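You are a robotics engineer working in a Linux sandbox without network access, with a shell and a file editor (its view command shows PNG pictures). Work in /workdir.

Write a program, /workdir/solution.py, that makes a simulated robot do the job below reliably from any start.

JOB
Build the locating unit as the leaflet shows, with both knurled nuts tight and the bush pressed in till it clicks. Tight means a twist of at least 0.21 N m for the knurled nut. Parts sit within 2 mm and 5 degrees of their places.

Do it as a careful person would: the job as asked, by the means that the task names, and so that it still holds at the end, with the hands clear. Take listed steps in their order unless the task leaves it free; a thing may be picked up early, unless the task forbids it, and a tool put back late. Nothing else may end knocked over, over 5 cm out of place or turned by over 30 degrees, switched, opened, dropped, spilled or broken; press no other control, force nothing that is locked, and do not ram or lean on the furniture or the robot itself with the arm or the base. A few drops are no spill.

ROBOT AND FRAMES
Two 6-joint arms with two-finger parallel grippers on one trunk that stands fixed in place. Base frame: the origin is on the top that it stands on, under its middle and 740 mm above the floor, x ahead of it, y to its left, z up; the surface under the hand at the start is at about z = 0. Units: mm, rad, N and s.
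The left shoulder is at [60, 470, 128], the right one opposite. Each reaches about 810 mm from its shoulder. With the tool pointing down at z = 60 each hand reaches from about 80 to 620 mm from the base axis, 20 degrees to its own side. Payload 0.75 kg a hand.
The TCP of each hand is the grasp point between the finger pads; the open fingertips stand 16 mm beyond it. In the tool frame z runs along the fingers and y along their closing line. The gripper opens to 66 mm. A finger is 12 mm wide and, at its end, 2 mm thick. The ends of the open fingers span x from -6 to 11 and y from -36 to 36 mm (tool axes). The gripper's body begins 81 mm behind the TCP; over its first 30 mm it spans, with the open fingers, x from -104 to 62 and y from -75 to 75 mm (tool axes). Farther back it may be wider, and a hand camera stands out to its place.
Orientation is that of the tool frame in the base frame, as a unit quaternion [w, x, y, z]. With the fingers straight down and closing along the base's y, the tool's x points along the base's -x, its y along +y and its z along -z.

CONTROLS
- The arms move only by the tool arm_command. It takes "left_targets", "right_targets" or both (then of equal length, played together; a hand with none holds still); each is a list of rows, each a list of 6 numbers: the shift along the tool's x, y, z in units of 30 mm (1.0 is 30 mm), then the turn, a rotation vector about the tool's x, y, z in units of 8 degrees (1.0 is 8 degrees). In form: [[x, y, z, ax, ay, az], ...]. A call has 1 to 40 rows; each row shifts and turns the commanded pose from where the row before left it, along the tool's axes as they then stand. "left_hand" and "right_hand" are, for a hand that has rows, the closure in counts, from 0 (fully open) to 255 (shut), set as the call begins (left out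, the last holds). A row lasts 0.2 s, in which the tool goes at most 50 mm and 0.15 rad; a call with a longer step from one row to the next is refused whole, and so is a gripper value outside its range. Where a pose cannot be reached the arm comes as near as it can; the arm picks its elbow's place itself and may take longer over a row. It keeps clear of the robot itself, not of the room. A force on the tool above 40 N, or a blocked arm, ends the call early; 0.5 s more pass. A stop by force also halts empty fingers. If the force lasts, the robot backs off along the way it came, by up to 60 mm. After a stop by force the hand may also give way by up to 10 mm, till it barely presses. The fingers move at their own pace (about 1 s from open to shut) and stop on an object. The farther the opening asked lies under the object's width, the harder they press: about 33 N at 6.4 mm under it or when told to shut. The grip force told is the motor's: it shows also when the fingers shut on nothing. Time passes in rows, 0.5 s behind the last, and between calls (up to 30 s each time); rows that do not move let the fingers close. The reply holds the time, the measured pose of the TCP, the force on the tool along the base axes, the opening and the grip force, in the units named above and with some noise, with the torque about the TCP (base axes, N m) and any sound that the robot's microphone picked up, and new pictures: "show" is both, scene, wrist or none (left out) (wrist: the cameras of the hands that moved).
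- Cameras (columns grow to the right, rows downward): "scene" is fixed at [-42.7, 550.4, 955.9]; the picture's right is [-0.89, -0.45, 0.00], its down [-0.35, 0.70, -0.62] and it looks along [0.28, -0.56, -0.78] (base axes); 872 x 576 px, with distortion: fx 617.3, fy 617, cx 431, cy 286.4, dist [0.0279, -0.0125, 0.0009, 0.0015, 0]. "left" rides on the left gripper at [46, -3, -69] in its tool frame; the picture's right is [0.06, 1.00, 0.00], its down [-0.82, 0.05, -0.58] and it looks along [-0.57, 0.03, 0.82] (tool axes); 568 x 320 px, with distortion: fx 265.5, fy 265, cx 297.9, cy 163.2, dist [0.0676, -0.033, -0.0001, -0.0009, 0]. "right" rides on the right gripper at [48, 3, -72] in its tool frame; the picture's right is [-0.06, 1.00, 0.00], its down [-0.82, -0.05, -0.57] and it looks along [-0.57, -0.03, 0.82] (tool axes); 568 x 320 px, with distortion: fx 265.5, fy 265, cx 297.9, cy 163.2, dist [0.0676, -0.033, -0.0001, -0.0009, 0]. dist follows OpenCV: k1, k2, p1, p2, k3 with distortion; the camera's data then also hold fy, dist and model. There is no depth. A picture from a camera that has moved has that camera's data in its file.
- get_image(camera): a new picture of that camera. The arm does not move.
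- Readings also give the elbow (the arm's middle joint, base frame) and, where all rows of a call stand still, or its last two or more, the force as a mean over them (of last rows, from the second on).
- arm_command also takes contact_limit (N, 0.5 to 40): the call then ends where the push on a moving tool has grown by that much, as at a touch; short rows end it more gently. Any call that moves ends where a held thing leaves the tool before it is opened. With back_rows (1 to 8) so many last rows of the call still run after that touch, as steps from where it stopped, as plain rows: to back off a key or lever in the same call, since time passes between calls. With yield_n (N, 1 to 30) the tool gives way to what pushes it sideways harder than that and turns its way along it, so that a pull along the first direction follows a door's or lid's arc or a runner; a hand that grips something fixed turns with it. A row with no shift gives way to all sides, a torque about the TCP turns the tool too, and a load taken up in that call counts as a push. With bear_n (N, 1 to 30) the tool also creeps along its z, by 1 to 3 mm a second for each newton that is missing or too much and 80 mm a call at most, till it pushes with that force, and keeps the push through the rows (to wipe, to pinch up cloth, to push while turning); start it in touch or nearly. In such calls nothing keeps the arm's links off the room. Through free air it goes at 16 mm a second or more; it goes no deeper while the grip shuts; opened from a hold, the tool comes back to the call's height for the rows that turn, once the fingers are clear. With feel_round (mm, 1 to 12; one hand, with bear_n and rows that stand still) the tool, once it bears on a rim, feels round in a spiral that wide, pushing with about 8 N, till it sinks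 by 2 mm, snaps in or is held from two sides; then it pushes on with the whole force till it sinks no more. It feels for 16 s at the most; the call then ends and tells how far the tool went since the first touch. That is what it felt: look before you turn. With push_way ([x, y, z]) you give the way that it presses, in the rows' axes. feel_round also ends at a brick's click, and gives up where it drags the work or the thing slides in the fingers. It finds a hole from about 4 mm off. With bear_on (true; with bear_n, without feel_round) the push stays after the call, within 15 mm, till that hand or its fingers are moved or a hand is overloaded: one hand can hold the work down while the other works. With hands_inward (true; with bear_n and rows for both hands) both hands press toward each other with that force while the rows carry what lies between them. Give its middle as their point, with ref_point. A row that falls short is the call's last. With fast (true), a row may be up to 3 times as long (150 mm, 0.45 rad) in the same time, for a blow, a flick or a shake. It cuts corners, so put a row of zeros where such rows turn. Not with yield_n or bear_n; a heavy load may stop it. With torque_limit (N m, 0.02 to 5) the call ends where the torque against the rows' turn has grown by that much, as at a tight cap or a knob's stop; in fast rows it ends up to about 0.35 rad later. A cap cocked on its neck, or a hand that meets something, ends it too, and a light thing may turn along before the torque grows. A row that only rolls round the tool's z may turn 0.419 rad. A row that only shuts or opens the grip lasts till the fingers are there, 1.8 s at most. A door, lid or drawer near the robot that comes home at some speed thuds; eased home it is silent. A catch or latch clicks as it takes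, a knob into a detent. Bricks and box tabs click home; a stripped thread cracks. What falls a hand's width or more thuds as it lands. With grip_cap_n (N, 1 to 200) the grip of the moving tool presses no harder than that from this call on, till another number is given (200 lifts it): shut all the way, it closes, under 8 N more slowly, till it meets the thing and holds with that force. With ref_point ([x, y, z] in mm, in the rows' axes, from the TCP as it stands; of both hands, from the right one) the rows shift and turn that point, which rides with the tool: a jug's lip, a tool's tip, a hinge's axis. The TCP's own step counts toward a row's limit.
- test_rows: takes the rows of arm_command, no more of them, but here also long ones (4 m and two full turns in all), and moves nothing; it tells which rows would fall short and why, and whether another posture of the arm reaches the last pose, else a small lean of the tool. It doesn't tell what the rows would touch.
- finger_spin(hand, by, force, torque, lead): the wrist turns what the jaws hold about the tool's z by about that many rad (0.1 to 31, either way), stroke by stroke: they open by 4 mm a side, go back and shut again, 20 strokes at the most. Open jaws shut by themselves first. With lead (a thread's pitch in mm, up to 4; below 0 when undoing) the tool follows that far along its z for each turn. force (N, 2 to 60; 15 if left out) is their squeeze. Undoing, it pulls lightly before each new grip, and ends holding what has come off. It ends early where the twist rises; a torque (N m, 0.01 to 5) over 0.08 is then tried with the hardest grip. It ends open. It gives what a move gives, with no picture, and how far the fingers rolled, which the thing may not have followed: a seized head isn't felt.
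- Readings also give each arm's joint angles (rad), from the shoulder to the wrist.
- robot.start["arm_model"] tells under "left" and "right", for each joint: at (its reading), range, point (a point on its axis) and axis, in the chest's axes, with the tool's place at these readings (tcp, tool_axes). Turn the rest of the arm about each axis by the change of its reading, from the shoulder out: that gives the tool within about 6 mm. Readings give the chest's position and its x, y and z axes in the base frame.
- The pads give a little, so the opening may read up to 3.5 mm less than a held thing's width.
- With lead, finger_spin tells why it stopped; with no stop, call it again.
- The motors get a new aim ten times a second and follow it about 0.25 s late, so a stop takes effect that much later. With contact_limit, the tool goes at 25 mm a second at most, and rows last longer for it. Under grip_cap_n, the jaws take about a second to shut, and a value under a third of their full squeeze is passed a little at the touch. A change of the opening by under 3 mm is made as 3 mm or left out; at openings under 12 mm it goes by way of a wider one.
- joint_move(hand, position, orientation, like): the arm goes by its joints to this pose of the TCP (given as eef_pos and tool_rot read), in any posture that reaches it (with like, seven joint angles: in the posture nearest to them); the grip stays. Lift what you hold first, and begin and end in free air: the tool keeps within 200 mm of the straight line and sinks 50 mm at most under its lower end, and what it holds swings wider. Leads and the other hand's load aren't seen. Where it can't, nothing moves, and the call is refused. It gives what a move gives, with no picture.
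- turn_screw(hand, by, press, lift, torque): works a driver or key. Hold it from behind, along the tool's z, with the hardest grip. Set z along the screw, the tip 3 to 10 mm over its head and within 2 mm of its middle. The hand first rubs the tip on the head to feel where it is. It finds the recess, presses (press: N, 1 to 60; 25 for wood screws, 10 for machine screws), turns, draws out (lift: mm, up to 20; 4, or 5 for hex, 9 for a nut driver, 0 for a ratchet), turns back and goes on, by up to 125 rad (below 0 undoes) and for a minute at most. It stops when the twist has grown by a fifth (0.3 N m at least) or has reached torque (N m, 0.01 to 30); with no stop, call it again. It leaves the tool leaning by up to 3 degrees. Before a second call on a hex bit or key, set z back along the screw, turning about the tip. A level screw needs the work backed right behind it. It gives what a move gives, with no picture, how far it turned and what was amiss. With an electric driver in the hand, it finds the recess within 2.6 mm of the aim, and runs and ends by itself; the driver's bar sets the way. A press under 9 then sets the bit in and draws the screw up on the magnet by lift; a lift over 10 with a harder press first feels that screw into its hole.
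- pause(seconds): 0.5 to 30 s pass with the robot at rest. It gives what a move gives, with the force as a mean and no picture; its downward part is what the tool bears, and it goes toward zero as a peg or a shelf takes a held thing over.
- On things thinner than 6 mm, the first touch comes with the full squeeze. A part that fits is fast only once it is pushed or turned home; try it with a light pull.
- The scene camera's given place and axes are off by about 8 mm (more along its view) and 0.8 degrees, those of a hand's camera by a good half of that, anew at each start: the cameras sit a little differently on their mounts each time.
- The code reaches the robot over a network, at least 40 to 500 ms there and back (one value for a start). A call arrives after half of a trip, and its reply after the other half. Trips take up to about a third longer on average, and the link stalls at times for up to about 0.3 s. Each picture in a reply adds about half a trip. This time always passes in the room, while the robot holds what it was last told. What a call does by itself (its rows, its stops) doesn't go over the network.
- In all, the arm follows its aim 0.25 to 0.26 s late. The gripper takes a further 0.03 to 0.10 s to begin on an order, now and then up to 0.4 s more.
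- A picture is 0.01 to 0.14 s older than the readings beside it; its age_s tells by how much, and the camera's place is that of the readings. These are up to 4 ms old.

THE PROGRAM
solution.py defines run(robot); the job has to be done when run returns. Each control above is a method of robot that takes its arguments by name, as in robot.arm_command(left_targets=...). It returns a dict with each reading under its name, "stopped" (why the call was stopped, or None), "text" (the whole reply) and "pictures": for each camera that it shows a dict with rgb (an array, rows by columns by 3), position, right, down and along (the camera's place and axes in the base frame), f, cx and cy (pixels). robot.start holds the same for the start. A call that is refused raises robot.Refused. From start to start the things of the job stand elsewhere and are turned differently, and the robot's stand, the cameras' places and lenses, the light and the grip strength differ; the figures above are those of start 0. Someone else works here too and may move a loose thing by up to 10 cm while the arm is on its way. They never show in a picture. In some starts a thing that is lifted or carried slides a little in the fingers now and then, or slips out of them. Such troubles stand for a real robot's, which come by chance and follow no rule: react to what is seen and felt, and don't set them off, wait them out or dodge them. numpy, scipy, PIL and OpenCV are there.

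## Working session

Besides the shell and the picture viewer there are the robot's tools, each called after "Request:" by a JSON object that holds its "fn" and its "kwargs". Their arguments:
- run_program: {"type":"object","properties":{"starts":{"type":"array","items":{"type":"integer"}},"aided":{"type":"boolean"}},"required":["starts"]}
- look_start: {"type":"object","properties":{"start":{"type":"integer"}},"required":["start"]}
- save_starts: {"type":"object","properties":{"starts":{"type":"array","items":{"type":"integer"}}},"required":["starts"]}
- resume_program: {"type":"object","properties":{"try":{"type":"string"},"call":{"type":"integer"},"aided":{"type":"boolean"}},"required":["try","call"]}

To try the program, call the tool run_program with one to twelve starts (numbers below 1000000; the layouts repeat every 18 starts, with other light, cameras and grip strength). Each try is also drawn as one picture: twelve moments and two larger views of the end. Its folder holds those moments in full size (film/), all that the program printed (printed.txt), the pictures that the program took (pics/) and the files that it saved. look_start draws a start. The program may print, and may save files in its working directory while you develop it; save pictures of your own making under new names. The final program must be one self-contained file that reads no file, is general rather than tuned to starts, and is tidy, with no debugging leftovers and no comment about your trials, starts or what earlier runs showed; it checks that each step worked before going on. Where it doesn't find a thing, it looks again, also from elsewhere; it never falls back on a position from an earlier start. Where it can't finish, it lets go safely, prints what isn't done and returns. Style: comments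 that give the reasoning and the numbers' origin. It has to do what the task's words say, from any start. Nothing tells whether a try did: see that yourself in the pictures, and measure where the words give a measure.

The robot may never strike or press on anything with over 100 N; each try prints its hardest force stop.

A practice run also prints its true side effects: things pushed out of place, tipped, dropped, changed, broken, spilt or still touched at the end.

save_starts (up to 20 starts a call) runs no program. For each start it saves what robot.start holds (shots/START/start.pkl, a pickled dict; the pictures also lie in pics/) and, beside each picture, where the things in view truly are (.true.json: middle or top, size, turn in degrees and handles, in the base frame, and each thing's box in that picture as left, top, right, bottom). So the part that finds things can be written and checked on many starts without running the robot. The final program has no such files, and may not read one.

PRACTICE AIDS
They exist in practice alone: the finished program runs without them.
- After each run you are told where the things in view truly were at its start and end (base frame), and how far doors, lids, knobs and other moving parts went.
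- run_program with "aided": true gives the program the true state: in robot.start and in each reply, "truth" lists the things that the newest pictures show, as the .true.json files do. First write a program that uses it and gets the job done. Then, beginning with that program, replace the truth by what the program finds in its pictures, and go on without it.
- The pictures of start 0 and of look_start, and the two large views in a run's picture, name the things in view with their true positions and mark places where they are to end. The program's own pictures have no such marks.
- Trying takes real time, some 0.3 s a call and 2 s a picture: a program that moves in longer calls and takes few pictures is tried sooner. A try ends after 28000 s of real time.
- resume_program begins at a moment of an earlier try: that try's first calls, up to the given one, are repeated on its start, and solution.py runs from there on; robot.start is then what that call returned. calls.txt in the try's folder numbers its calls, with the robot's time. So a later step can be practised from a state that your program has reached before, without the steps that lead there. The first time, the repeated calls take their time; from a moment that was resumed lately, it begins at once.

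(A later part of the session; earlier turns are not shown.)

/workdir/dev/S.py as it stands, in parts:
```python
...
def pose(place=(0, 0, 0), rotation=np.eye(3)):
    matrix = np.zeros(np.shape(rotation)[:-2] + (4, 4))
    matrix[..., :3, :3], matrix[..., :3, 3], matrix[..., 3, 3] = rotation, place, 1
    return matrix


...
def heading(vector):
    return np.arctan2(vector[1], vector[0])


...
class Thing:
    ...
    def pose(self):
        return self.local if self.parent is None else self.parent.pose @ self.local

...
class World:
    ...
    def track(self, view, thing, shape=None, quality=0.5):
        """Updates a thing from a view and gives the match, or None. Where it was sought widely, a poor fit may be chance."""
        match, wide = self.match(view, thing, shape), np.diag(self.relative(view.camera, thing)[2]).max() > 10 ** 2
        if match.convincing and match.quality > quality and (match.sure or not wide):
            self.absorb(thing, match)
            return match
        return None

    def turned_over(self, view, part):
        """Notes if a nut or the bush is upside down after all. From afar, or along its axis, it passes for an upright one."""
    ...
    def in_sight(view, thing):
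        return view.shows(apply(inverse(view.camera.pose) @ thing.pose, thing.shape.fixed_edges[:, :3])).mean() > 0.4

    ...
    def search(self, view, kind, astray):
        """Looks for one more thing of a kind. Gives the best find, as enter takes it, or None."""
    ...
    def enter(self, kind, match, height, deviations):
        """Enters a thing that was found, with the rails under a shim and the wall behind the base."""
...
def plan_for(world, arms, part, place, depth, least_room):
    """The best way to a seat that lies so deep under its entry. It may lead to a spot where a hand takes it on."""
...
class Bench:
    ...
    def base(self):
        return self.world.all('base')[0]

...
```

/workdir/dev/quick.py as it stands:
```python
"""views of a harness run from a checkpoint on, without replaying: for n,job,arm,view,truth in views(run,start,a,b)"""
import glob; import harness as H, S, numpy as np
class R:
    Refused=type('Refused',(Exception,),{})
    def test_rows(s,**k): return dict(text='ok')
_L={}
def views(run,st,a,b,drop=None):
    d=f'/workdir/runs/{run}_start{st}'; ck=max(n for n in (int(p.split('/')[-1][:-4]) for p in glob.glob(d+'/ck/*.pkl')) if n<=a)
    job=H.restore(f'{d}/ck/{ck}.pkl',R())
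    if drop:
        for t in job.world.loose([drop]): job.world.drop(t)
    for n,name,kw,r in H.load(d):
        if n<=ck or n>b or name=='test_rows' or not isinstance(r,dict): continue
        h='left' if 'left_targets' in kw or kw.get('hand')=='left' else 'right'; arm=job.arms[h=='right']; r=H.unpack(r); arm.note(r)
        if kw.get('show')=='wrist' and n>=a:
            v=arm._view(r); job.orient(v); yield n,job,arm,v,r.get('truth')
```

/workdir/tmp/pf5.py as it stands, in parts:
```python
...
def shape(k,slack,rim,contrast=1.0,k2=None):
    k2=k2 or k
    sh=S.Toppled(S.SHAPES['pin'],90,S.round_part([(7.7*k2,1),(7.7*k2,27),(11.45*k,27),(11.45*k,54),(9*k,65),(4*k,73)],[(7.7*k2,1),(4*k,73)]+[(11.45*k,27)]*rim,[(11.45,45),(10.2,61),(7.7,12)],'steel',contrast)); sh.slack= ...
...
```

Request:
{"fn": "run_program", "kwargs": {"starts": [93,94,95,96,97,98,99,100,101,102,103,104]}}

```text
start 93: the program ran to its end; ended at 1251 s after 413 calls; force stops 0; side effects: none; picture: runs/030_start93/film.png
truly, at the start (base frame, mm): riser block middle [440.0, 56.0, 15.0], turned 112.0 degrees; blue shim middle [485.0, 309.0, 23.0], turned -70.0 degrees; red shim middle [343.0, 259.0, 22.0], turned -70.0 degrees; pin retainer middle [244.0, 97.0, 7.0], turned 4.0 degrees; dowel middle [335.0, -242.0, 38.0], turned 88.0 degrees; thick washer middle [327.0, -427.0, 36.0], turned 88.0 degrees; dowel middle [332.0, -302.0, 38.0], turned 88.0 degrees; thick washer middle [253.0, -424.0, 36.0], turned 88.0 degrees; rest ring middle [171.0, -94.0, 6.0], turned 86.0 degrees; bullet nose pin middle [28.0, -130.0, 37.0], turned -156.0 degrees; knurled nut middle [260.0, -229.0, 32.0], turned 88.0 degrees; knurled nut middle [258.0, -294.0, 32.0],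 turned 88.0 degrees; pin bush middle [255.0, -359.0, 31.0], turned 88.0 degrees; parts board middle [291.0, -325.0, 19.0], turned -92.0 degrees; green shim middle [414.0, 284.0, 22.0], turned -70.0 degrees; leaflet middle [609.0, -82.0, 133.0], turned -94.0 degrees
truly, at the end (base frame, mm): riser block middle [340.0, -50.0, 39.0], turned 90.0 degrees; blue shim middle [340.0, -50.0, 57.0], turned 90.0 degrees; red shim middle [340.0, -50.0, 60.0], turned 90.0 degrees; pin retainer middle [340.0, -50.0, 69.0], turned 90.0 degrees; dowel middle [340.0, -24.0, 37.0], turned 125.0 degrees; thick washer middle [340.0, -98.0, 78.0], turned 123.0 degrees; dowel middle [340.0, -76.0, 37.0], turned -20.0 degrees; thick washer middle [340.0, -2.0, 78.0], turned 6.0 degrees; rest ring middle [339.0, -50.0, 86.0], turned 66.0 degrees; bullet nose pin middle [340.0, -50.0, 102.0], turned -167.0 degrees; knurled nut middle [340.0, -98.0, 90.0], turned -67.0 degrees; knurled nut middle [340.0, -2.0, 90.0], turned -45.0 degrees; parts board middle [291.0, -325.0, 19.0], turned -92.0 degrees
The locating unit is built.

start 94: the program ran to its end; ended at 1275 s after 444 calls; force stops 0; side effects: none; picture: runs/030_start94/film.png
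truly, at the start (base frame, mm): riser block middle [125.0, 180.0, 15.0], turned -95.0 degrees; blue shim middle [405.0, 439.0, 23.0], turned -90.0 degrees; red shim middle [255.0, 439.0, 22.0], turned -90.0 degrees; pin retainer middle [357.0, 266.0, 7.0], turned -46.0 degrees; dowel middle [250.0, -156.0, 38.0], turned 99.0 degrees; thick washer middle [279.0, -339.0, 36.0], turned 99.0 degrees; dowel middle [259.0, -215.0, 38.0], turned 99.0 degrees; thick washer middle [205.0, -350.0, 36.0], turned 99.0 degrees; rest ring middle [128.0, 25.0, 6.0], turned 78.0 degrees; bullet nose pin middle [310.0, -58.0, 37.0], turned -101.0 degrees; knurled nut middle [174.0, -158.0, 32.0], turned 99.0 degrees; knurled nut middle [184.0, -222.0, 32.0], turned 99.0 degrees; pin bush middle [195.0, -286.0, 31.0], turned 99.0 degrees; leaflet middle [544.0, 97.0, 133.0], turned -92.0 degrees; parts board middle [224.0, -246.0, 19.0], turned -81.0 degrees; green shim middle [330.0, 439.0, 22.0], turned -90.0 degrees
truly, at the end (base frame, mm): riser block middle [240.0, 50.0, 39.0], turned -90.0 degrees; blue shim middle [240.0, 50.0, 57.0], turned -89.0 degrees; red shim middle [240.0, 50.0, 60.0], turned -90.0 degrees; pin retainer middle [240.0, 51.0, 69.0], turned -90.0 degrees; dowel middle [240.0, 76.0, 37.0], turned -33.0 degrees; thick washer middle [240.0, 2.0, 78.0], turned 137.0 degrees; thick washer middle [240.0, 98.0, 78.0], turned -20.0 degrees; rest ring middle [241.0, 51.0, 86.0], turned 108.0 degrees; bullet nose pin middle [240.0, 51.0, 102.0], turned 118.0 degrees; knurled nut middle [240.0, 2.0, 90.0], turned -46.0 degrees; knurled nut middle [240.0, 98.0, 90.0], turned -128.0 degrees; pin bush middle [240.0, 51.0, 72.0], turned -2.0 degrees; green shim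 middle [330.0, 439.0, 22.0], turned -90.0 degrees; shim rest middle [330.0, 439.0, 10.0], turned -90.0 degrees
The locating unit is built.

start 95: the program ran to its end; ended at 1502 s after 575 calls; force stops 0; side effects: none; picture: runs/030_start95/film.png
truly, at the start (base frame, mm): riser block middle [422.0, 148.0, 15.0], turned -103.0 degrees; blue shim middle [427.0, 370.0, 23.0], turned -113.0 degrees; red shim middle [289.0, 429.0, 22.0], turned -113.0 degrees; pin retainer middle [191.0, 259.0, 7.0], turned -164.0 degrees; dowel middle [327.0, -129.0, 38.0], turned 95.0 degrees; thick washer middle [342.0, -314.0, 36.0], turned 95.0 degrees; dowel middle [332.0, -189.0, 38.0], turned 95.0 degrees; thick washer middle [267.0, -320.0, 36.0], turned 95.0 degrees; rest ring middle [149.0, 171.0, 6.0], turned 74.0 degrees; bullet nose pin middle [205.0, -178.0, 37.0], turned 104.0 degrees; knurled nut middle [252.0, -125.0, 32.0], turned 95.0 degrees; knurled nut middle [257.0, -190.0, 32.0], turned 95.0 degrees; pin bush middle [262.0, -255.0, 31.0], turned 95.0 degrees; parts board middle [294.0, -217.0, 19.0], turned -85.0 degrees; leaflet middle [573.0, 28.0, 133.0], turned -90.0 degrees; green shim middle [358.0, 399.0, 22.0], turned -113.0 degrees
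truly, at the end (base frame, mm): riser block middle [290.0, 100.0, 39.0], turned -90.0 degrees; blue shim middle [290.0, 100.0, 57.0], turned 90.0 degrees; red shim middle [290.0, 100.0, 60.0], turned 90.0 degrees; pin retainer middle [290.0, 99.0, 69.0], turned 90.0 degrees; dowel middle [290.0, 126.0, 37.0], turned 134.0 degrees; thick washer middle [290.0, 148.0, 78.0], turned -46.0 degrees; dowel middle [290.0, 74.0, 37.0], turned -55.0 degrees; thick washer middle [290.0, 52.0, 78.0], turned -57.0 degrees; rest ring middle [290.0, 99.0, 86.0], turned 47.0 degrees; bullet nose pin middle [290.0, 100.0, 102.0], turned 128.0 degrees; knurled nut middle [290.0, 52.0, 90.0], turned -49.0 degrees; knurled nut middle [290.0, 148.0, 90.0], turned -9.0 degrees; green shim middle [358.0, 399.0, 22.0], turned -113.0 degrees; shim rest middle [358.0, 399.0, 10.0], turned -113.0 degrees
pin: it does not go in
The locating unit is built.

start 96: the program ran to its end; ended at 1379 s after 432 calls; force stops 0; side effects: none; picture: runs/030_start96/film.png
truly, at the start (base frame, mm): riser block middle [414.0, 297.0, 15.0], turned 159.0 degrees; blue shim middle [528.0, 429.0, 23.0], turned -92.0 degrees; red shim middle [378.0, 435.0, 22.0], turned -92.0 degrees; pin retainer middle [188.0, -77.0, 7.0], turned 116.0 degrees; dowel middle [394.0, -111.0, 38.0], turned 93.0 degrees; thick washer middle [402.0, -295.0, 36.0], turned 93.0 degrees; dowel middle [397.0, -171.0, 38.0], turned 93.0 degrees; thick washer middle [328.0, -299.0, 36.0], turned 93.0 degrees; rest ring middle [171.0, -212.0, 6.0], turned -179.0 degrees; bullet nose pin middle [470.0, -102.0, 37.0], turned -72.0 degrees; knurled nut middle [318.0, -104.0, 32.0], turned 93.0 degrees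; knurled nut middle [322.0, -169.0, 32.0], turned 93.0 degrees; pin bush middle [325.0, -234.0, 31.0], turned 93.0 degrees; parts board middle [358.0, -197.0, 19.0], turned -87.0 degrees; leaflet middle [632.0, 3.0, 133.0], turned -86.0 degrees; green shim middle [453.0, 432.0, 22.0], turned -92.0 degrees
truly, at the end (base frame, mm): riser block middle [340.0, 50.0, 39.0], turned 90.0 degrees; blue shim middle [340.0, 50.0, 57.0], turned 90.0 degrees; red shim middle [340.0, 50.0, 60.0], turned 90.0 degrees; pin retainer middle [340.0, 50.0, 69.0], turned 90.0 degrees; dowel middle [340.0, 24.0, 37.0], turned -49.0 degrees; thick washer middle [340.0, 98.0, 78.0], turned -25.0 degrees; thick washer middle [340.0, 2.0, 78.0], turned -19.0 degrees; rest ring middle [340.0, 50.0, 86.0], turned 67.0 degrees; bullet nose pin middle [340.0, 50.0, 102.0], turned -52.0 degrees; knurled nut middle [340.0, 2.0, 90.0], turned -73.0 degrees; knurled nut middle [340.0, 98.0, 90.0], turned -21.0 degrees; pin bush middle [340.0, 50.0, 72.0], turned -38.0 degrees; green shim middle [453.0, 432.0, 22.0], turned -92.0 degrees; shim rest middle [453.0, 432.0, 10.0], turned -92.0 degrees
nut: the right arm was stopped: stopped in row 5 (right hand): the held thing left the tool; the commanded pose is now the measured one
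The locating unit is built.

start 97: the program ran to its end; ended at 1243 s after 409 calls; force stops 0; side effects: none; picture: runs/030_start97/film.png
truly, at the start (base frame, mm): riser block middle [225.0, 150.0, 15.0], turned 11.0 degrees; blue shim middle [347.0, 271.0, 23.0], turned -97.0 degrees; red shim middle [198.0, 289.0, 22.0], turned -97.0 degrees; pin retainer middle [448.0, 136.0, 7.0], turned -116.0 degrees; dowel middle [491.0, -212.0, 38.0], turned 89.0 degrees; thick washer middle [487.0, -397.0, 36.0], turned 89.0 degrees; dowel middle [490.0, -272.0, 38.0], turned 89.0 degrees; thick washer middle [412.0, -395.0, 36.0], turned 89.0 degrees; rest ring middle [120.0, 10.0, 6.0], turned 57.0 degrees; bullet nose pin middle [405.0, -117.0, 37.0], turned 10.0 degrees; knurled nut middle [416.0, -200.0, 32.0], turned 89.0 degrees; knurled nut middle [415.0, -265.0, 32.0], turned 89.0 degrees; pin bush middle [413.0, -330.0, 31.0], turned 89.0 degrees; green shim middle [272.0, 280.0, 22.0], turned -97.0 degrees; shim rest middle [272.0, 280.0, 10.0], turned -97.0 degrees; parts board middle [449.0, -296.0, 19.0], turned -91.0 degrees
truly, at the end (base frame, mm): riser block middle [340.0, -50.0, 39.0], turned 90.0 degrees; blue shim middle [340.0, -50.0, 57.0], turned 90.0 degrees; red shim middle [340.0, -50.0, 60.0], turned 90.0 degrees; pin retainer middle [340.0, -50.0, 69.0], turned 90.0 degrees; dowel middle [340.0, -24.0, 37.0], turned 139.0 degrees; thick washer middle [340.0, -2.0, 78.0], turned 6.0 degrees; dowel middle [340.0, -76.0, 37.0], turned -20.0 degrees; thick washer middle [340.0, -98.0, 78.0], turned 127.0 degrees; rest ring middle [340.0, -50.0, 86.0], turned -41.0 degrees; bullet nose pin middle [340.0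, -50.0, 102.0], turned 50.0 degrees; knurled nut middle [340.0, -2.0, 90.0], turned -36.0 degrees; knurled nut middle [340.0, -98.0, 90.0], turned -39.0 degrees; green shim middle [272.0, 280.0, 22.0], turned -97.0 degrees; shim rest middle [272.0, 280.0, 10.0], turned -97.0 degrees
The locating unit is built.

start 98: the program ran to its end; ended at 1186 s after 430 calls; force stops 0; side effects: none; picture: runs/030_start98/film.png
truly, at the start (base frame, mm): riser block middle [182.0, -8.0, 15.0], turned -15.0 degrees; blue shim middle [332.0, 285.0, 23.0], turned -113.0 degrees; red shim middle [194.0, 343.0, 22.0], turned -113.0 degrees; pin retainer middle [222.0, 119.0, 7.0], turned -165.0 degrees; dowel middle [416.0, -291.0, 38.0], turned 82.0 degrees; thick washer middle [391.0, -474.0, 36.0], turned 82.0 degrees; dowel middle [408.0, -350.0, 38.0], turned 82.0 degrees; thick washer middle [317.0, -464.0, 36.0], turned 82.0 degrees; rest ring middle [220.0, -120.0, 6.0], turned -2.0 degrees; bullet nose pin middle [495.0, -288.0, 37.0], turned -62.0 degrees; knurled nut middle [343.0, -270.0, 32.0], turned 82.0 degrees; knurled nut middle [334.0, -335.0, 32.0], turned 82.0 degrees; pin bush middle [325.0, -399.0, 31.0], turned 82.0 degrees; parts board middle [365.0, -369.0, 19.0], turned -98.0 degrees; green shim middle [263.0, 314.0, 22.0], turned -113.0 degrees; shim rest middle [263.0, 314.0, 10.0], turned -113.0 degrees
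truly, at the end (base frame, mm): riser block middle [340.0, -50.0, 39.0], turned 90.0 degrees; blue shim middle [340.0, -50.0, 57.0], turned 90.0 degrees; red shim middle [340.0, -50.0, 60.0], turned 90.0 degrees; pin retainer middle [340.0, -50.0, 69.0], turned -90.0 degrees; dowel middle [340.0, -24.0, 37.0], turned 131.0 degrees; thick washer middle [340.0, -2.0, 78.0], turned 131.0 degrees; dowel middle [340.0, -76.0, 37.0], turned -22.0 degrees; thick washer middle [340.0, -98.0, 78.0], turned 100.0 degrees; rest ring middle [340.0, -51.0, 86.0], turned -12.0 degrees; bullet nose pin middle [340.0, -50.0, 102.0], turned -32.0 degrees; knurled nut middle [340.0, -2.0, 90.0], turned -9.0 degrees; knurled nut middle [340.0, -98.0, 90.0], turned -47.0 degrees; parts board middle [365.0, -369.0, 19.0], turned -98.0 degrees; green shim middle [263.0, 314.0, 22.0], turned -113.0 degrees; shim rest middle [263.0, 314.0, 10.0], turned -113.0 degrees
nut: the right arm was stopped: stopped in row 5 (right hand): the held thing left the tool; the commanded pose is now the measured one
The locating unit is built.

start 99: the program ran to its end; ended at 1287 s after 459 calls; force stops 0; side effects: none; picture: runs/030_start99/film.png
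truly, at the start (base frame, mm): riser block middle [50.0, 217.0, 15.0], turned 48.0 degrees; blue shim middle [371.0, 452.0, 23.0], turned -113.0 degrees; red shim middle [233.0, 511.0, 22.0], turned -113.0 degrees; pin retainer middle [234.0, 309.0, 7.0], turned 128.0 degrees; dowel middle [263.0, -80.0, 38.0], turned 94.0 degrees; thick washer middle [275.0, -264.0, 36.0], turned 94.0 degrees; dowel middle [267.0, -140.0, 38.0], turned 94.0 degrees; thick washer middle [200.0, -269.0, 36.0], turned 94.0 degrees; rest ring middle [362.0, -294.0, 6.0], turned -65.0 degrees; bullet nose pin middle [9.0, -85.0, 37.0], turned -129.0 degrees; knurled nut middle [188.0, -75.0, 32.0], turned 94.0 degrees; knurled nut middle [192.0, -140.0, 32.0], turned 94.0 degrees; pin bush middle [196.0, -204.0, 31.0], turned 94.0 degrees; leaflet middle [485.0, 57.0, 133.0], turned -86.0 degrees; parts board middle [229.0, -167.0, 19.0], turned -86.0 degrees; green shim middle [302.0, 482.0, 22.0], turned -113.0 degrees
truly, at the end (base frame, mm): riser block middle [190.0, 100.0, 39.0], turned 90.0 degrees; blue shim middle [190.0, 100.0, 57.0], turned 90.0 degrees; red shim middle [190.0, 100.0, 60.0], turned 90.0 degrees; pin retainer middle [190.0, 100.0, 69.0], turned 90.0 degrees; thick washer middle [190.0, 52.0, 78.0], turned -16.0 degrees; dowel middle [190.0, 74.0, 37.0], turned -34.0 degrees; thick washer middle [190.0, 148.0, 78.0], turned -47.0 degrees; rest ring middle [190.0, 100.0, 86.0], turned -160.0 degrees; bullet nose pin middle [190.0, 100.0, 102.0], turned -129.0 degrees; knurled nut middle [190.0, 52.0, 90.0], turned -83.0 degrees; knurled nut middle [190.0, 148.0, 90.0], turned -77.0 degrees; pin bush middle [190.0, 100.0, 72.0], turned -26.0 degrees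; green shim middle [302.0, 482.0, 22.0], turned -113.0 degrees; shim rest middle [302.0, 482.0, 10.0], turned -113.0 degrees; dust mask middle [510.0, -770.0, 32.0], turned -75.0 degrees; calculator middle [520.0, 570.0, 10.0], turned -78.0 degrees
red shim: the left arm was stopped: stopped in row 29 (left hand): the held thing left the tool; the commanded pose is now the measured one
ring: it is not where it was
The locating unit is built.

start 100: the program ran to its end; ended at 1526 s after 473 calls; force stops 0; side effects: none; picture: runs/030_start100/film.png
truly, at the start (base frame, mm): riser block middle [129.0, 194.0, 15.0], turned 124.0 degrees; blue shim middle [417.0, 475.0, 23.0], turned -64.0 degrees; red shim middle [282.0, 408.0, 22.0], turned -64.0 degrees; pin retainer middle [282.0, 242.0, 7.0], turned -34.0 degrees; dowel middle [247.0, -136.0, 38.0], turned 81.0 degrees; thick washer middle [217.0, -318.0, 36.0], turned 81.0 degrees; dowel middle [237.0, -195.0, 38.0], turned 81.0 degrees; thick washer middle [143.0, -306.0, 36.0], turned 81.0 degrees; rest ring middle [-3.0, 117.0, 6.0], turned 91.0 degrees; bullet nose pin middle [413.0, -307.0, 37.0], turned -23.0 degrees; knurled nut middle [175.0, -114.0, 32.0], turned 81.0 degrees; knurled nut middle [164.0, -178.0, 32.0], turned 81.0 degrees; pin bush middle [153.0, -242.0, 31.0], turned 81.0 degrees; parts board middle [194.0, -213.0, 19.0], turned -99.0 degrees; leaflet middle [553.0, -46.0, 133.0], turned -93.0 degrees; folding rule middle [590.0, -400.0, 17.0], turned -84.0 degrees
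truly, at the end (base frame, mm): riser block middle [240.0, 50.0, 39.0], turned -90.0 degrees; blue shim middle [240.0, 50.0, 57.0], turned -90.0 degrees; red shim middle [240.0, 50.0, 60.0], turned -90.0 degrees; pin retainer middle [240.0, 50.0, 69.0], turned -90.0 degrees; thick washer middle [240.0, 99.0, 78.0], turned -70.0 degrees; thick washer middle [240.0, 2.0, 78.0], turned 79.0 degrees; rest ring middle [241.0, 50.0, 86.0], turned 169.0 degrees; bullet nose pin middle [241.0, 50.0, 102.0], turned -114.0 degrees; knurled nut middle [240.0, 2.0, 90.0], turned -76.0 degrees; knurled nut middle [240.0, 98.0, 90.0], turned 34.0 degrees; pin bush middle [240.0, 50.0, 72.0], turned 101.0 degrees; green shim middle [350.0, 442.0, 22.0], turned -64.0 degrees; shim rest middle [350.0, 442.0, 10.0], turned -64.0 degrees
nut: it is not where it was
pin: it is not where it was
The locating unit is built.

start 101: the program ran to its end; ended at 1424 s after 491 calls; force stops 0; side effects: none; picture: runs/030_start101/film.png
truly, at the start (base frame, mm): riser block middle [265.0, 218.0, 15.0], turned -26.0 degrees; blue shim middle [354.0, 456.0, 23.0], turned -76.0 degrees; red shim middle [208.0, 420.0, 22.0], turned -76.0 degrees; pin retainer middle [139.0, 59.0, 7.0], turned 136.0 degrees; dowel middle [392.0, -183.0, 38.0], turned 87.0 degrees; thick washer middle [381.0, -367.0, 36.0], turned 87.0 degrees; dowel middle [389.0, -243.0, 38.0], turned 87.0 degrees; thick washer middle [306.0, -363.0, 36.0], turned 87.0 degrees; rest ring middle [418.0, 105.0, 6.0], turned -122.0 degrees; bullet nose pin middle [162.0, -271.0, 37.0], turned -118.0 degrees; knurled nut middle [318.0, -168.0, 32.0], turned 87.0 degrees; knurled nut middle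 [314.0, -233.0, 32.0], turned 87.0 degrees; pin bush middle [310.0, -298.0, 31.0], turned 87.0 degrees; parts board middle [347.0, -265.0, 19.0], turned -93.0 degrees; leaflet middle [591.0, 37.0, 133.0], turned -88.0 degrees
truly, at the end (base frame, mm): riser block middle [290.0, 50.0, 39.0], turned -90.0 degrees; blue shim middle [290.0, 50.0, 57.0], turned -90.0 degrees; red shim middle [290.0, 50.0, 60.0], turned -90.0 degrees; pin retainer middle [290.0, 50.0, 69.0], turned 90.0 degrees; dowel middle [290.0, 76.0, 37.0], turned -41.0 degrees; thick washer middle [290.0, 2.0, 78.0], turned 135.0 degrees; dowel middle [290.0, 24.0, 37.0], turned -25.0 degrees; thick washer middle [290.0, 98.0, 78.0], turned -45.0 degrees; rest ring middle [290.0, 51.0, 86.0], turned -133.0 degrees; bullet nose pin middle [290.0, 50.0, 102.0], turned 98.0 degrees; knurled nut middle [290.0, 2.0, 90.0], turned -51.0 degrees; knurled nut middle [290.0, 98.0, 90.0], turned 124.0 degrees; pin bush middle [290.0, 50.0, 72.0], turned -35.0 degrees; green shim middle [281.0, 438.0, 22.0], turned -76.0 degrees; shim rest middle [281.0, 438.0, 10.0], turned -76.0 degrees; parts board middle [347.0, -265.0, 19.0], turned -93.0 degrees
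red shim: the left arm was stopped: stopped in row 9 (left hand): the held thing left the tool; the commanded pose is now the measured one
red shim: it has not gone down
The locating unit is built.

start 102: the program ran to its end; ended at 1367 s after 458 calls; force stops 0; side effects: none; picture: runs/030_start102/film.png
truly, at the start (base frame, mm): riser block middle [151.0, 67.0, 15.0], turned 171.0 degrees; blue shim middle [460.0, 380.0, 23.0], turned -106.0 degrees; red shim middle [316.0, 420.0, 22.0], turned -106.0 degrees; pin retainer middle [105.0, 252.0, 7.0], turned 36.0 degrees; dowel middle [309.0, -153.0, 38.0], turned 110.0 degrees; thick washer middle [372.0, -327.0, 36.0], turned 110.0 degrees; dowel middle [329.0, -210.0, 38.0], turned 110.0 degrees; rest ring middle [431.0, -23.0, 6.0], turned -112.0 degrees; bullet nose pin middle [507.0, -243.0, 37.0], turned 125.0 degrees; knurled nut middle [235.0, -169.0, 32.0], turned 110.0 degrees; knurled nut middle [257.0, -230.0, 32.0], turned 110.0 degrees; pin bush middle [279.0, -291.0, 31.0], turned 110.0 degrees; parts board middle [300.0, -247.0, 19.0], turned -70.0 degrees; leaflet middle [602.0, 79.0, 133.0], turned -96.0 degrees; green shim middle [388.0, 400.0, 22.0], turned -106.0 degrees; folding rule middle [690.0, -400.0, 17.0], turned -84.0 degrees
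truly, at the end (base frame, mm): riser block middle [340.0, 50.0, 39.0], turned 90.0 degrees; blue shim middle [340.0, 50.0, 57.0], turned 90.0 degrees; red shim middle [340.0, 50.0, 60.0], turned 90.0 degrees; pin retainer middle [340.0, 49.0, 69.0], turned -90.0 degrees; thick washer middle [340.0, 98.0, 78.0], turned -11.0 degrees; dowel middle [340.0, 24.0, 37.0], turned -14.0 degrees; thick washer middle [340.0, 2.0, 78.0], turned 137.0 degrees; rest ring middle [340.0, 49.0, 86.0], turned -73.0 degrees; bullet nose pin middle [340.0, 50.0, 102.0], turned 155.0 degrees; knurled nut middle [340.0, 98.0, 90.0], turned -16.0 degrees; knurled nut middle [340.0, 2.0, 90.0], turned -172.0 degrees; green shim middle [388.0, 400.0, 22.0], turned -106.0 degrees; shim rest middle [388.0, 400.0, 10.0], turned -106.0 degrees
The locating unit is built.

start 103: the program ran to its end; ended at 1227 s after 449 calls; force stops 0; side effects: none; picture: runs/030_start103/film.png
truly, at the start (base frame, mm): riser block middle [254.0, -111.0, 15.0], turned -71.0 degrees; blue shim middle [313.0, 308.0, 23.0], turned -84.0 degrees; red shim middle [164.0, 292.0, 22.0], turned -84.0 degrees; pin retainer middle [418.0, 113.0, 7.0], turned 113.0 degrees; dowel middle [425.0, -243.0, 38.0], turned 90.0 degrees; thick washer middle [426.0, -428.0, 36.0], turned 90.0 degrees; dowel middle [425.0, -303.0, 38.0], turned 90.0 degrees; thick washer middle [351.0, -428.0, 36.0], turned 90.0 degrees; rest ring middle [548.0, -342.0, 6.0], turned 135.0 degrees; bullet nose pin middle [171.0, -232.0, 37.0], turned -140.0 degrees; knurled nut middle [350.0, -233.0, 32.0], turned 90.0 degrees; knurled nut middle [350.0, -298.0, 32.0], turned 90.0 degrees; pin bush middle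 [351.0, -363.0, 31.0], turned 90.0 degrees; parts board middle [385.0, -328.0, 19.0], turned -90.0 degrees; green shim middle [239.0, 300.0, 22.0], turned -84.0 degrees; shim rest middle [239.0, 300.0, 10.0], turned -84.0 degrees
truly, at the end (base frame, mm): riser block middle [340.0, -50.0, 39.0], turned -90.0 degrees; blue shim middle [340.0, -50.0, 57.0], turned 90.0 degrees; red shim middle [340.0, -50.0, 60.0], turned 90.0 degrees; pin retainer middle [340.0, -51.0, 69.0], turned 90.0 degrees; dowel middle [340.0, -24.0, 37.0], turned 145.0 degrees; thick washer middle [340.0, -98.0, 78.0], turned 126.0 degrees; dowel middle [340.0, -76.0, 37.0], turned -11.0 degrees; thick washer middle [340.0, -2.0, 78.0], turned 138.0 degrees; rest ring middle [341.0, -51.0, 86.0], turned -176.0 degrees; bullet nose pin middle [341.0, -51.0, 102.0], turned -141.0 degrees; knurled nut middle [340.0, -98.0, 90.0], turned -52.0 degrees; knurled nut middle [340.0, -2.0, 90.0], turned -33.0 degrees; green shim middle [239.0, 300.0, 22.0], turned -84.0 degrees; parts board middle [385.0, -328.0, 19.0], turned -90.0 degrees; shim rest middle [239.0, 300.0, 10.0], turned -84.0 degrees
nut: it is not where it was
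The locating unit is built.

start 104: the program ran to its end; ended at 1290 s after 423 calls; force stops 0; side effects: none; picture: runs/030_start104/film.png
truly, at the start (base frame, mm): riser block middle [303.0, 258.0, 15.0], turned -172.0 degrees; blue shim middle [374.0, 411.0, 23.0], turned -118.0 degrees; red shim middle [241.0, 481.0, 22.0], turned -118.0 degrees; pin retainer middle [377.0, 27.0, 7.0], turned 73.0 degrees; dowel middle [378.0, -157.0, 38.0], turned 86.0 degrees; thick washer middle [364.0, -342.0, 36.0], turned 86.0 degrees; dowel middle [373.0, -217.0, 38.0], turned 86.0 degrees; thick washer middle [289.0, -336.0, 36.0], turned 86.0 degrees; rest ring middle [125.0, -186.0, 6.0], turned -59.0 degrees; bullet nose pin middle [175.0, -72.0, 37.0], turned -133.0 degrees; knurled nut middle [304.0, -142.0, 32.0], turned 86.0 degrees; knurled nut middle [299.0, -207.0, 32.0], turned 86.0 degrees; pin bush middle [294.0, -271.0, 31.0], turned 86.0 degrees; leaflet middle [533.0, 68.0, 133.0], turned -91.0 degrees; parts board middle [331.0, -239.0, 19.0], turned -94.0 degrees; green shim middle [307.0, 446.0, 22.0], turned -118.0 degrees
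truly, at the end (base frame, mm): riser block middle [240.0, 50.0, 39.0], turned 90.0 degrees; blue shim middle [241.0, 50.0, 57.0], turned 90.0 degrees; red shim middle [240.0, 50.0, 60.0], turned 90.0 degrees; pin retainer middle [240.0, 51.0, 69.0], turned 90.0 degrees; dowel middle [240.0, 24.0, 37.0], turned -34.0 degrees; thick washer middle [240.0, 98.0, 78.0], turned -31.0 degrees; thick washer middle [240.0, 2.0, 78.0], turned 122.0 degrees; rest ring middle [240.0, 51.0, 86.0], turned -129.0 degrees; bullet nose pin middle [240.0, 51.0, 102.0], turned 147.0 degrees; knurled nut middle [240.0, 2.0, 90.0], turned -37.0 degrees; knurled nut middle [240.0, 98.0, 90.0], turned 149.0 degrees; pin bush middle [240.0, 51.0, 72.0], turned -44.0 degrees; green shim middle [307.0, 446.0, 22.0], turned -118.0 degrees; shim rest middle [307.0, 446.0, 10.0], turned -118.0 degrees
The locating unit is built.
```

```bash
cd /workdir; cmp solution.py tmp/solution_030.py && echo same; ls runs/030_start95 runs/030_start95/film | head -30; cat dev/sheet.py; python - <<'E'
import cv2,numpy as np,glob
T=[]
for s in range(93,105):
    im=cv2.imread(f'/workdir/runs/030_start{s}/film.png'); T.append(im.shape)
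print(T[0])
E
```

```text
same
runs/030_start95:
calls.txt
film
film.png
pics
printed.txt
solution.py

runs/030_start95/film:
00_0s.png
01_47s.png
02_101s.png
03_160s.png
04_234s.png
05_333s.png
06_527s.png
07_727s.png
08_899s.png
09_1054s.png
10_1308s.png
11_1502s.png
import sys,glob,cv2,numpy as np,os
run,a,b=sys.argv[1],int(sys.argv[2]),int(sys.argv[3]); step=int(sys.argv[4]) if len(sys.argv)>4 else 1; c=int(sys.argv[5]) if len(sys.argv)>5 else 5
fs=[f for f in sorted(glob.glob(f'runs/{run}/pics/*.png')) if a<=int(os.path.basename(f).split('_')[0])<=b and 'scene' not in f][::step]
w=1500//c; h=w*320//568; ims=[]
for f in fs:
    im=cv2.resize(cv2.imread(f),(w,h),interpolation=cv2.INTER_AREA); cv2.putText(im,os.path.basename(f)[:5],(3,16),0,.55,(0,255,255),2); ims.append(im)
while len(ims)%c: ims.append(0*ims[0])
cv2.imwrite('tmp/a.png',np.vstack([np.hstack(ims[i:i+c]) for i in range(0,len(ims),c)])); print(len(fs))
(1000, 1280, 3)
```

View /workdir/runs/030_start95/film.png

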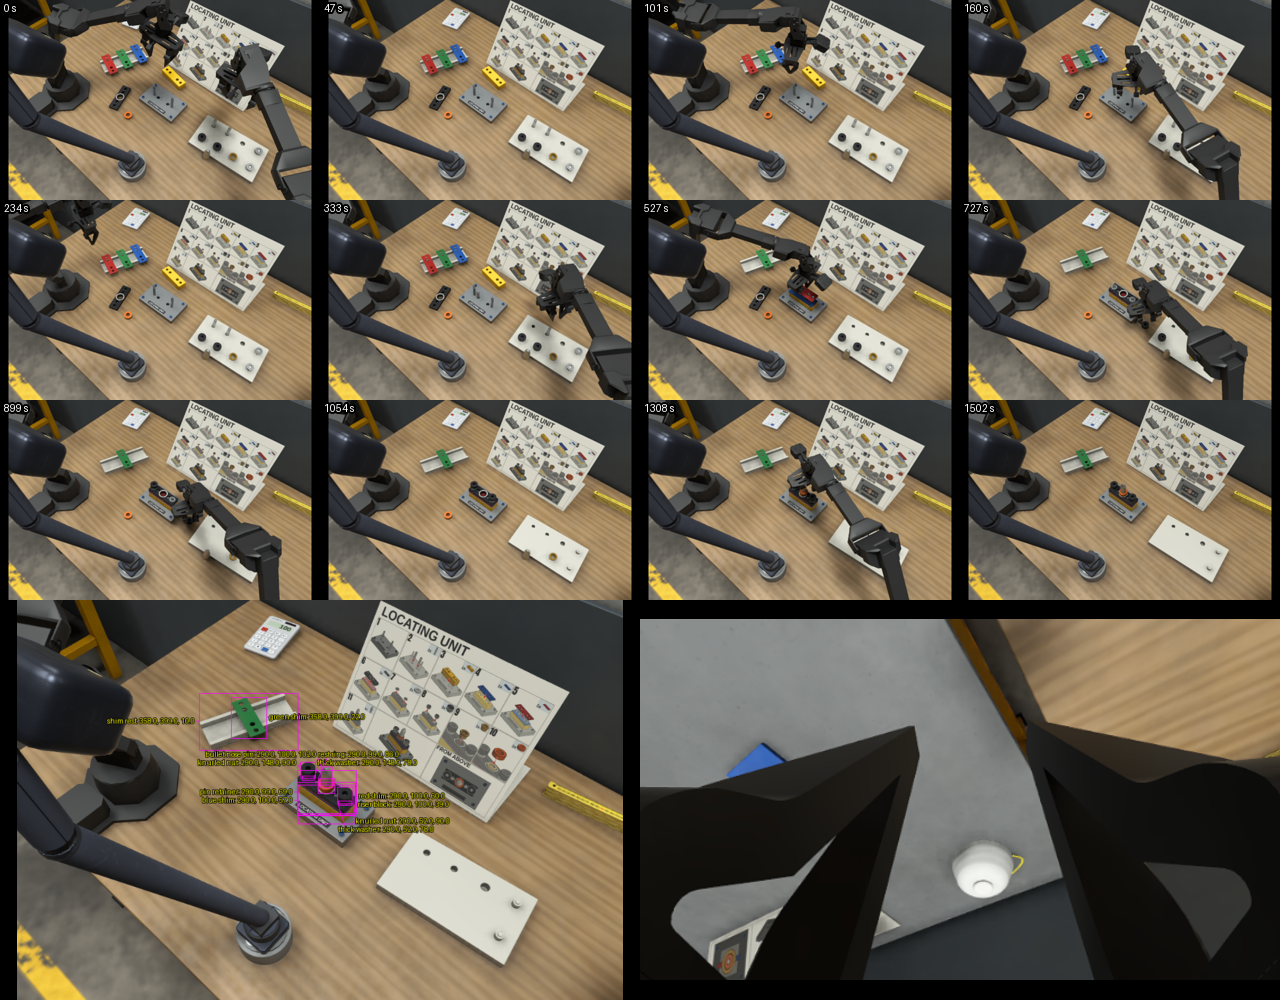

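```bash
cd /workdir && python - <<'E'
import cv2,numpy as np,glob
T=[]
for s in range(93,105):
    im=cv2.imread(sorted(glob.glob(f'/workdir/runs/030_start{s}/film/*.png'))[-1])
    b,g,r=[im[...,i].astype(int) for i in range(3)]
    m=((r>150)&(r-g>60)&(g>50)&(g<130)&(b<70)).astype(np.uint8); m[:int(im.shape[0]*.3)]=0; m[:,:int(im.shape[1]*.3)]=0; m[:,int(im.shape[1]*.7):]=0
    d=cv2.GaussianBlur(m.astype(np.float32),(0,0),6); y,x=np.unravel_index(d.argmax(),d.shape)
    c=cv2.resize(cv2.getRectSubPix(im,(170,140),(float(x),float(y+15))),None,fx=2,fy=2,interpolation=cv2.INTER_CUBIC); cv2.putText(c,str(s),(4,20),0,.7,(0,255,255),2); T.append(c)
cv2.imwrite('tmp/a.png',np.vstack([np.hstack(T[i:i+4]) for i in (0,4,8)])); print(im.shape)
E
```

```text
(400, 640, 3)
```

View /workdir/tmp/a.png

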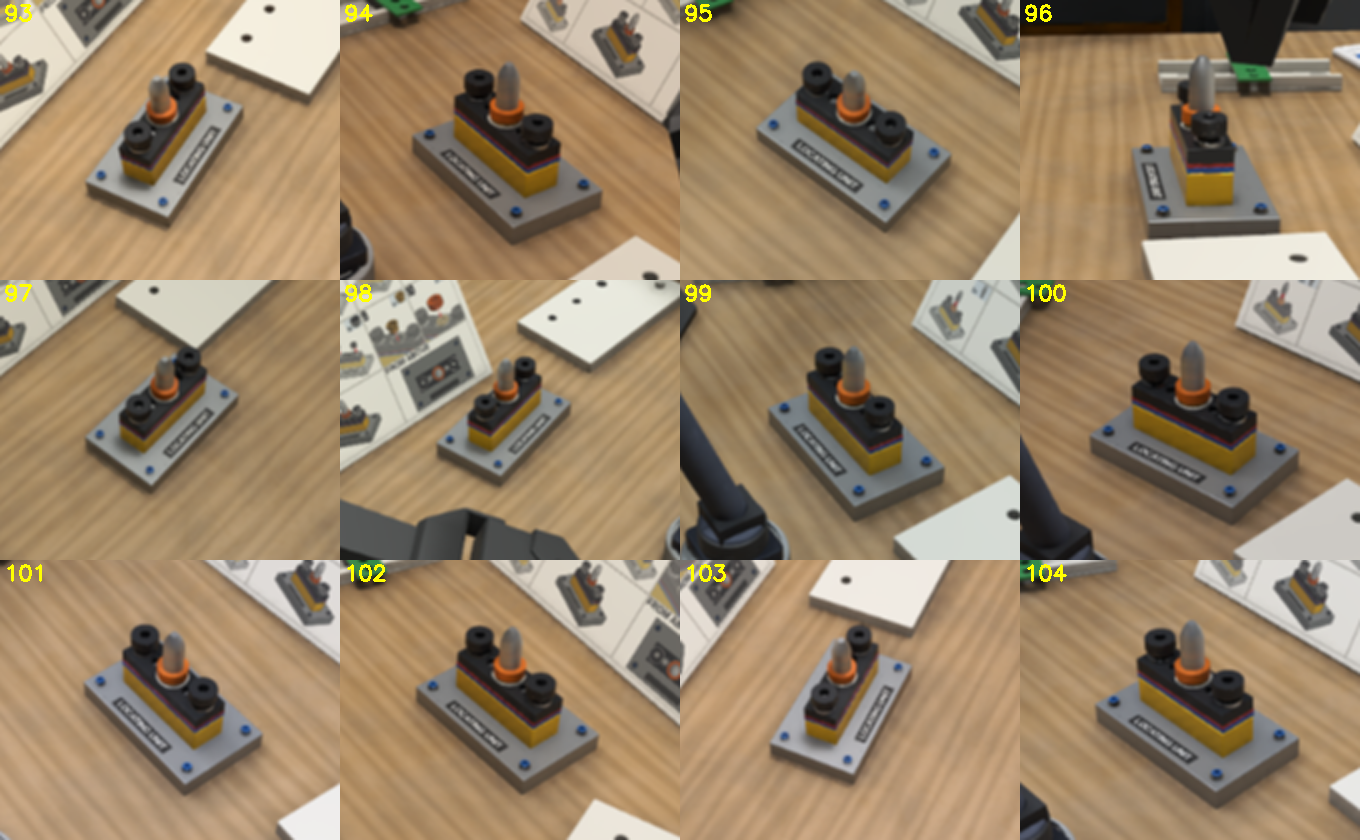

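```bash
cd /workdir && export OMP_NUM_THREADS=1 OPENBLAS_NUM_THREADS=1; export PYTHONPATH=$PYTHONPATH:/workdir/dev; cat > tmp/pf6.py <<'E'
import S,numpy as np,sys,time
from quick import *
st,a,b=map(int,sys.argv[1:4]); t=None
for n,job,arm,v,T in views('026',st,a,b,drop='pin'):
    W=job.world
    if t is None:
        f=W.search(v,'pin',True)
        if f:
            t=W.enter('pin',*f); p=S.plan_for(W,job.arms,t,job.base.pose@job.steps[-1].seat,27,3)
            print(st,n,'found',t.pose[:3,3].round(),t.shape.by_hue,'plan',round(p.cost,1),p.arm and p.arm.hand,round(p.lean/S.DEG),flush=True)
    else:
        over=W.turned_over(v,t); m=W.track(v,t); print(st,n,over,m and (round(m.quality,2),round(m.seen,2),m.shape.by_hue),W.in_sight(v,t),t.pose[:3,3].round(1),round(S.heading(t.pose[:3,0])/S.DEG),flush=True)
E
(timeout 60 python tmp/pf6.py 17 264 267 > tmp/o1.txt 2>&1 &); timeout 60 python tmp/pf6.py 8 248 253; cat tmp/o1.txt; cmp solution.py tmp/solution_030.py && echo same
```

```text
8 248 found [ 377. -159.    0.] True plan inf None 0
8 249 False (np.float64(0.71), np.float64(1.0), True) True [ 376.9 -158.9    0.2] -159
8 250 False (np.float64(0.82), np.float64(0.6), True) True [ 376.8 -159.6    0.5] -158
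8 251 False None False [ 376.8 -159.6    0.5] -158
8 252 False None False [ 376.9 -159.6    0.5] -158
8 253 False (np.float64(0.88), np.float64(0.41), False) True [ 377.  -159.6    0.4] -158
17 264 found [ 293. -151.    0.] True plan 5.4 left -55
17 266 False (np.float64(0.92), np.float64(0.66), True) True [ 293.6 -151.5    0.5] 84
17 267 False (np.float64(0.82), np.float64(0.72), False) True [ 293.5 -151.1    0.4] 84
same
```

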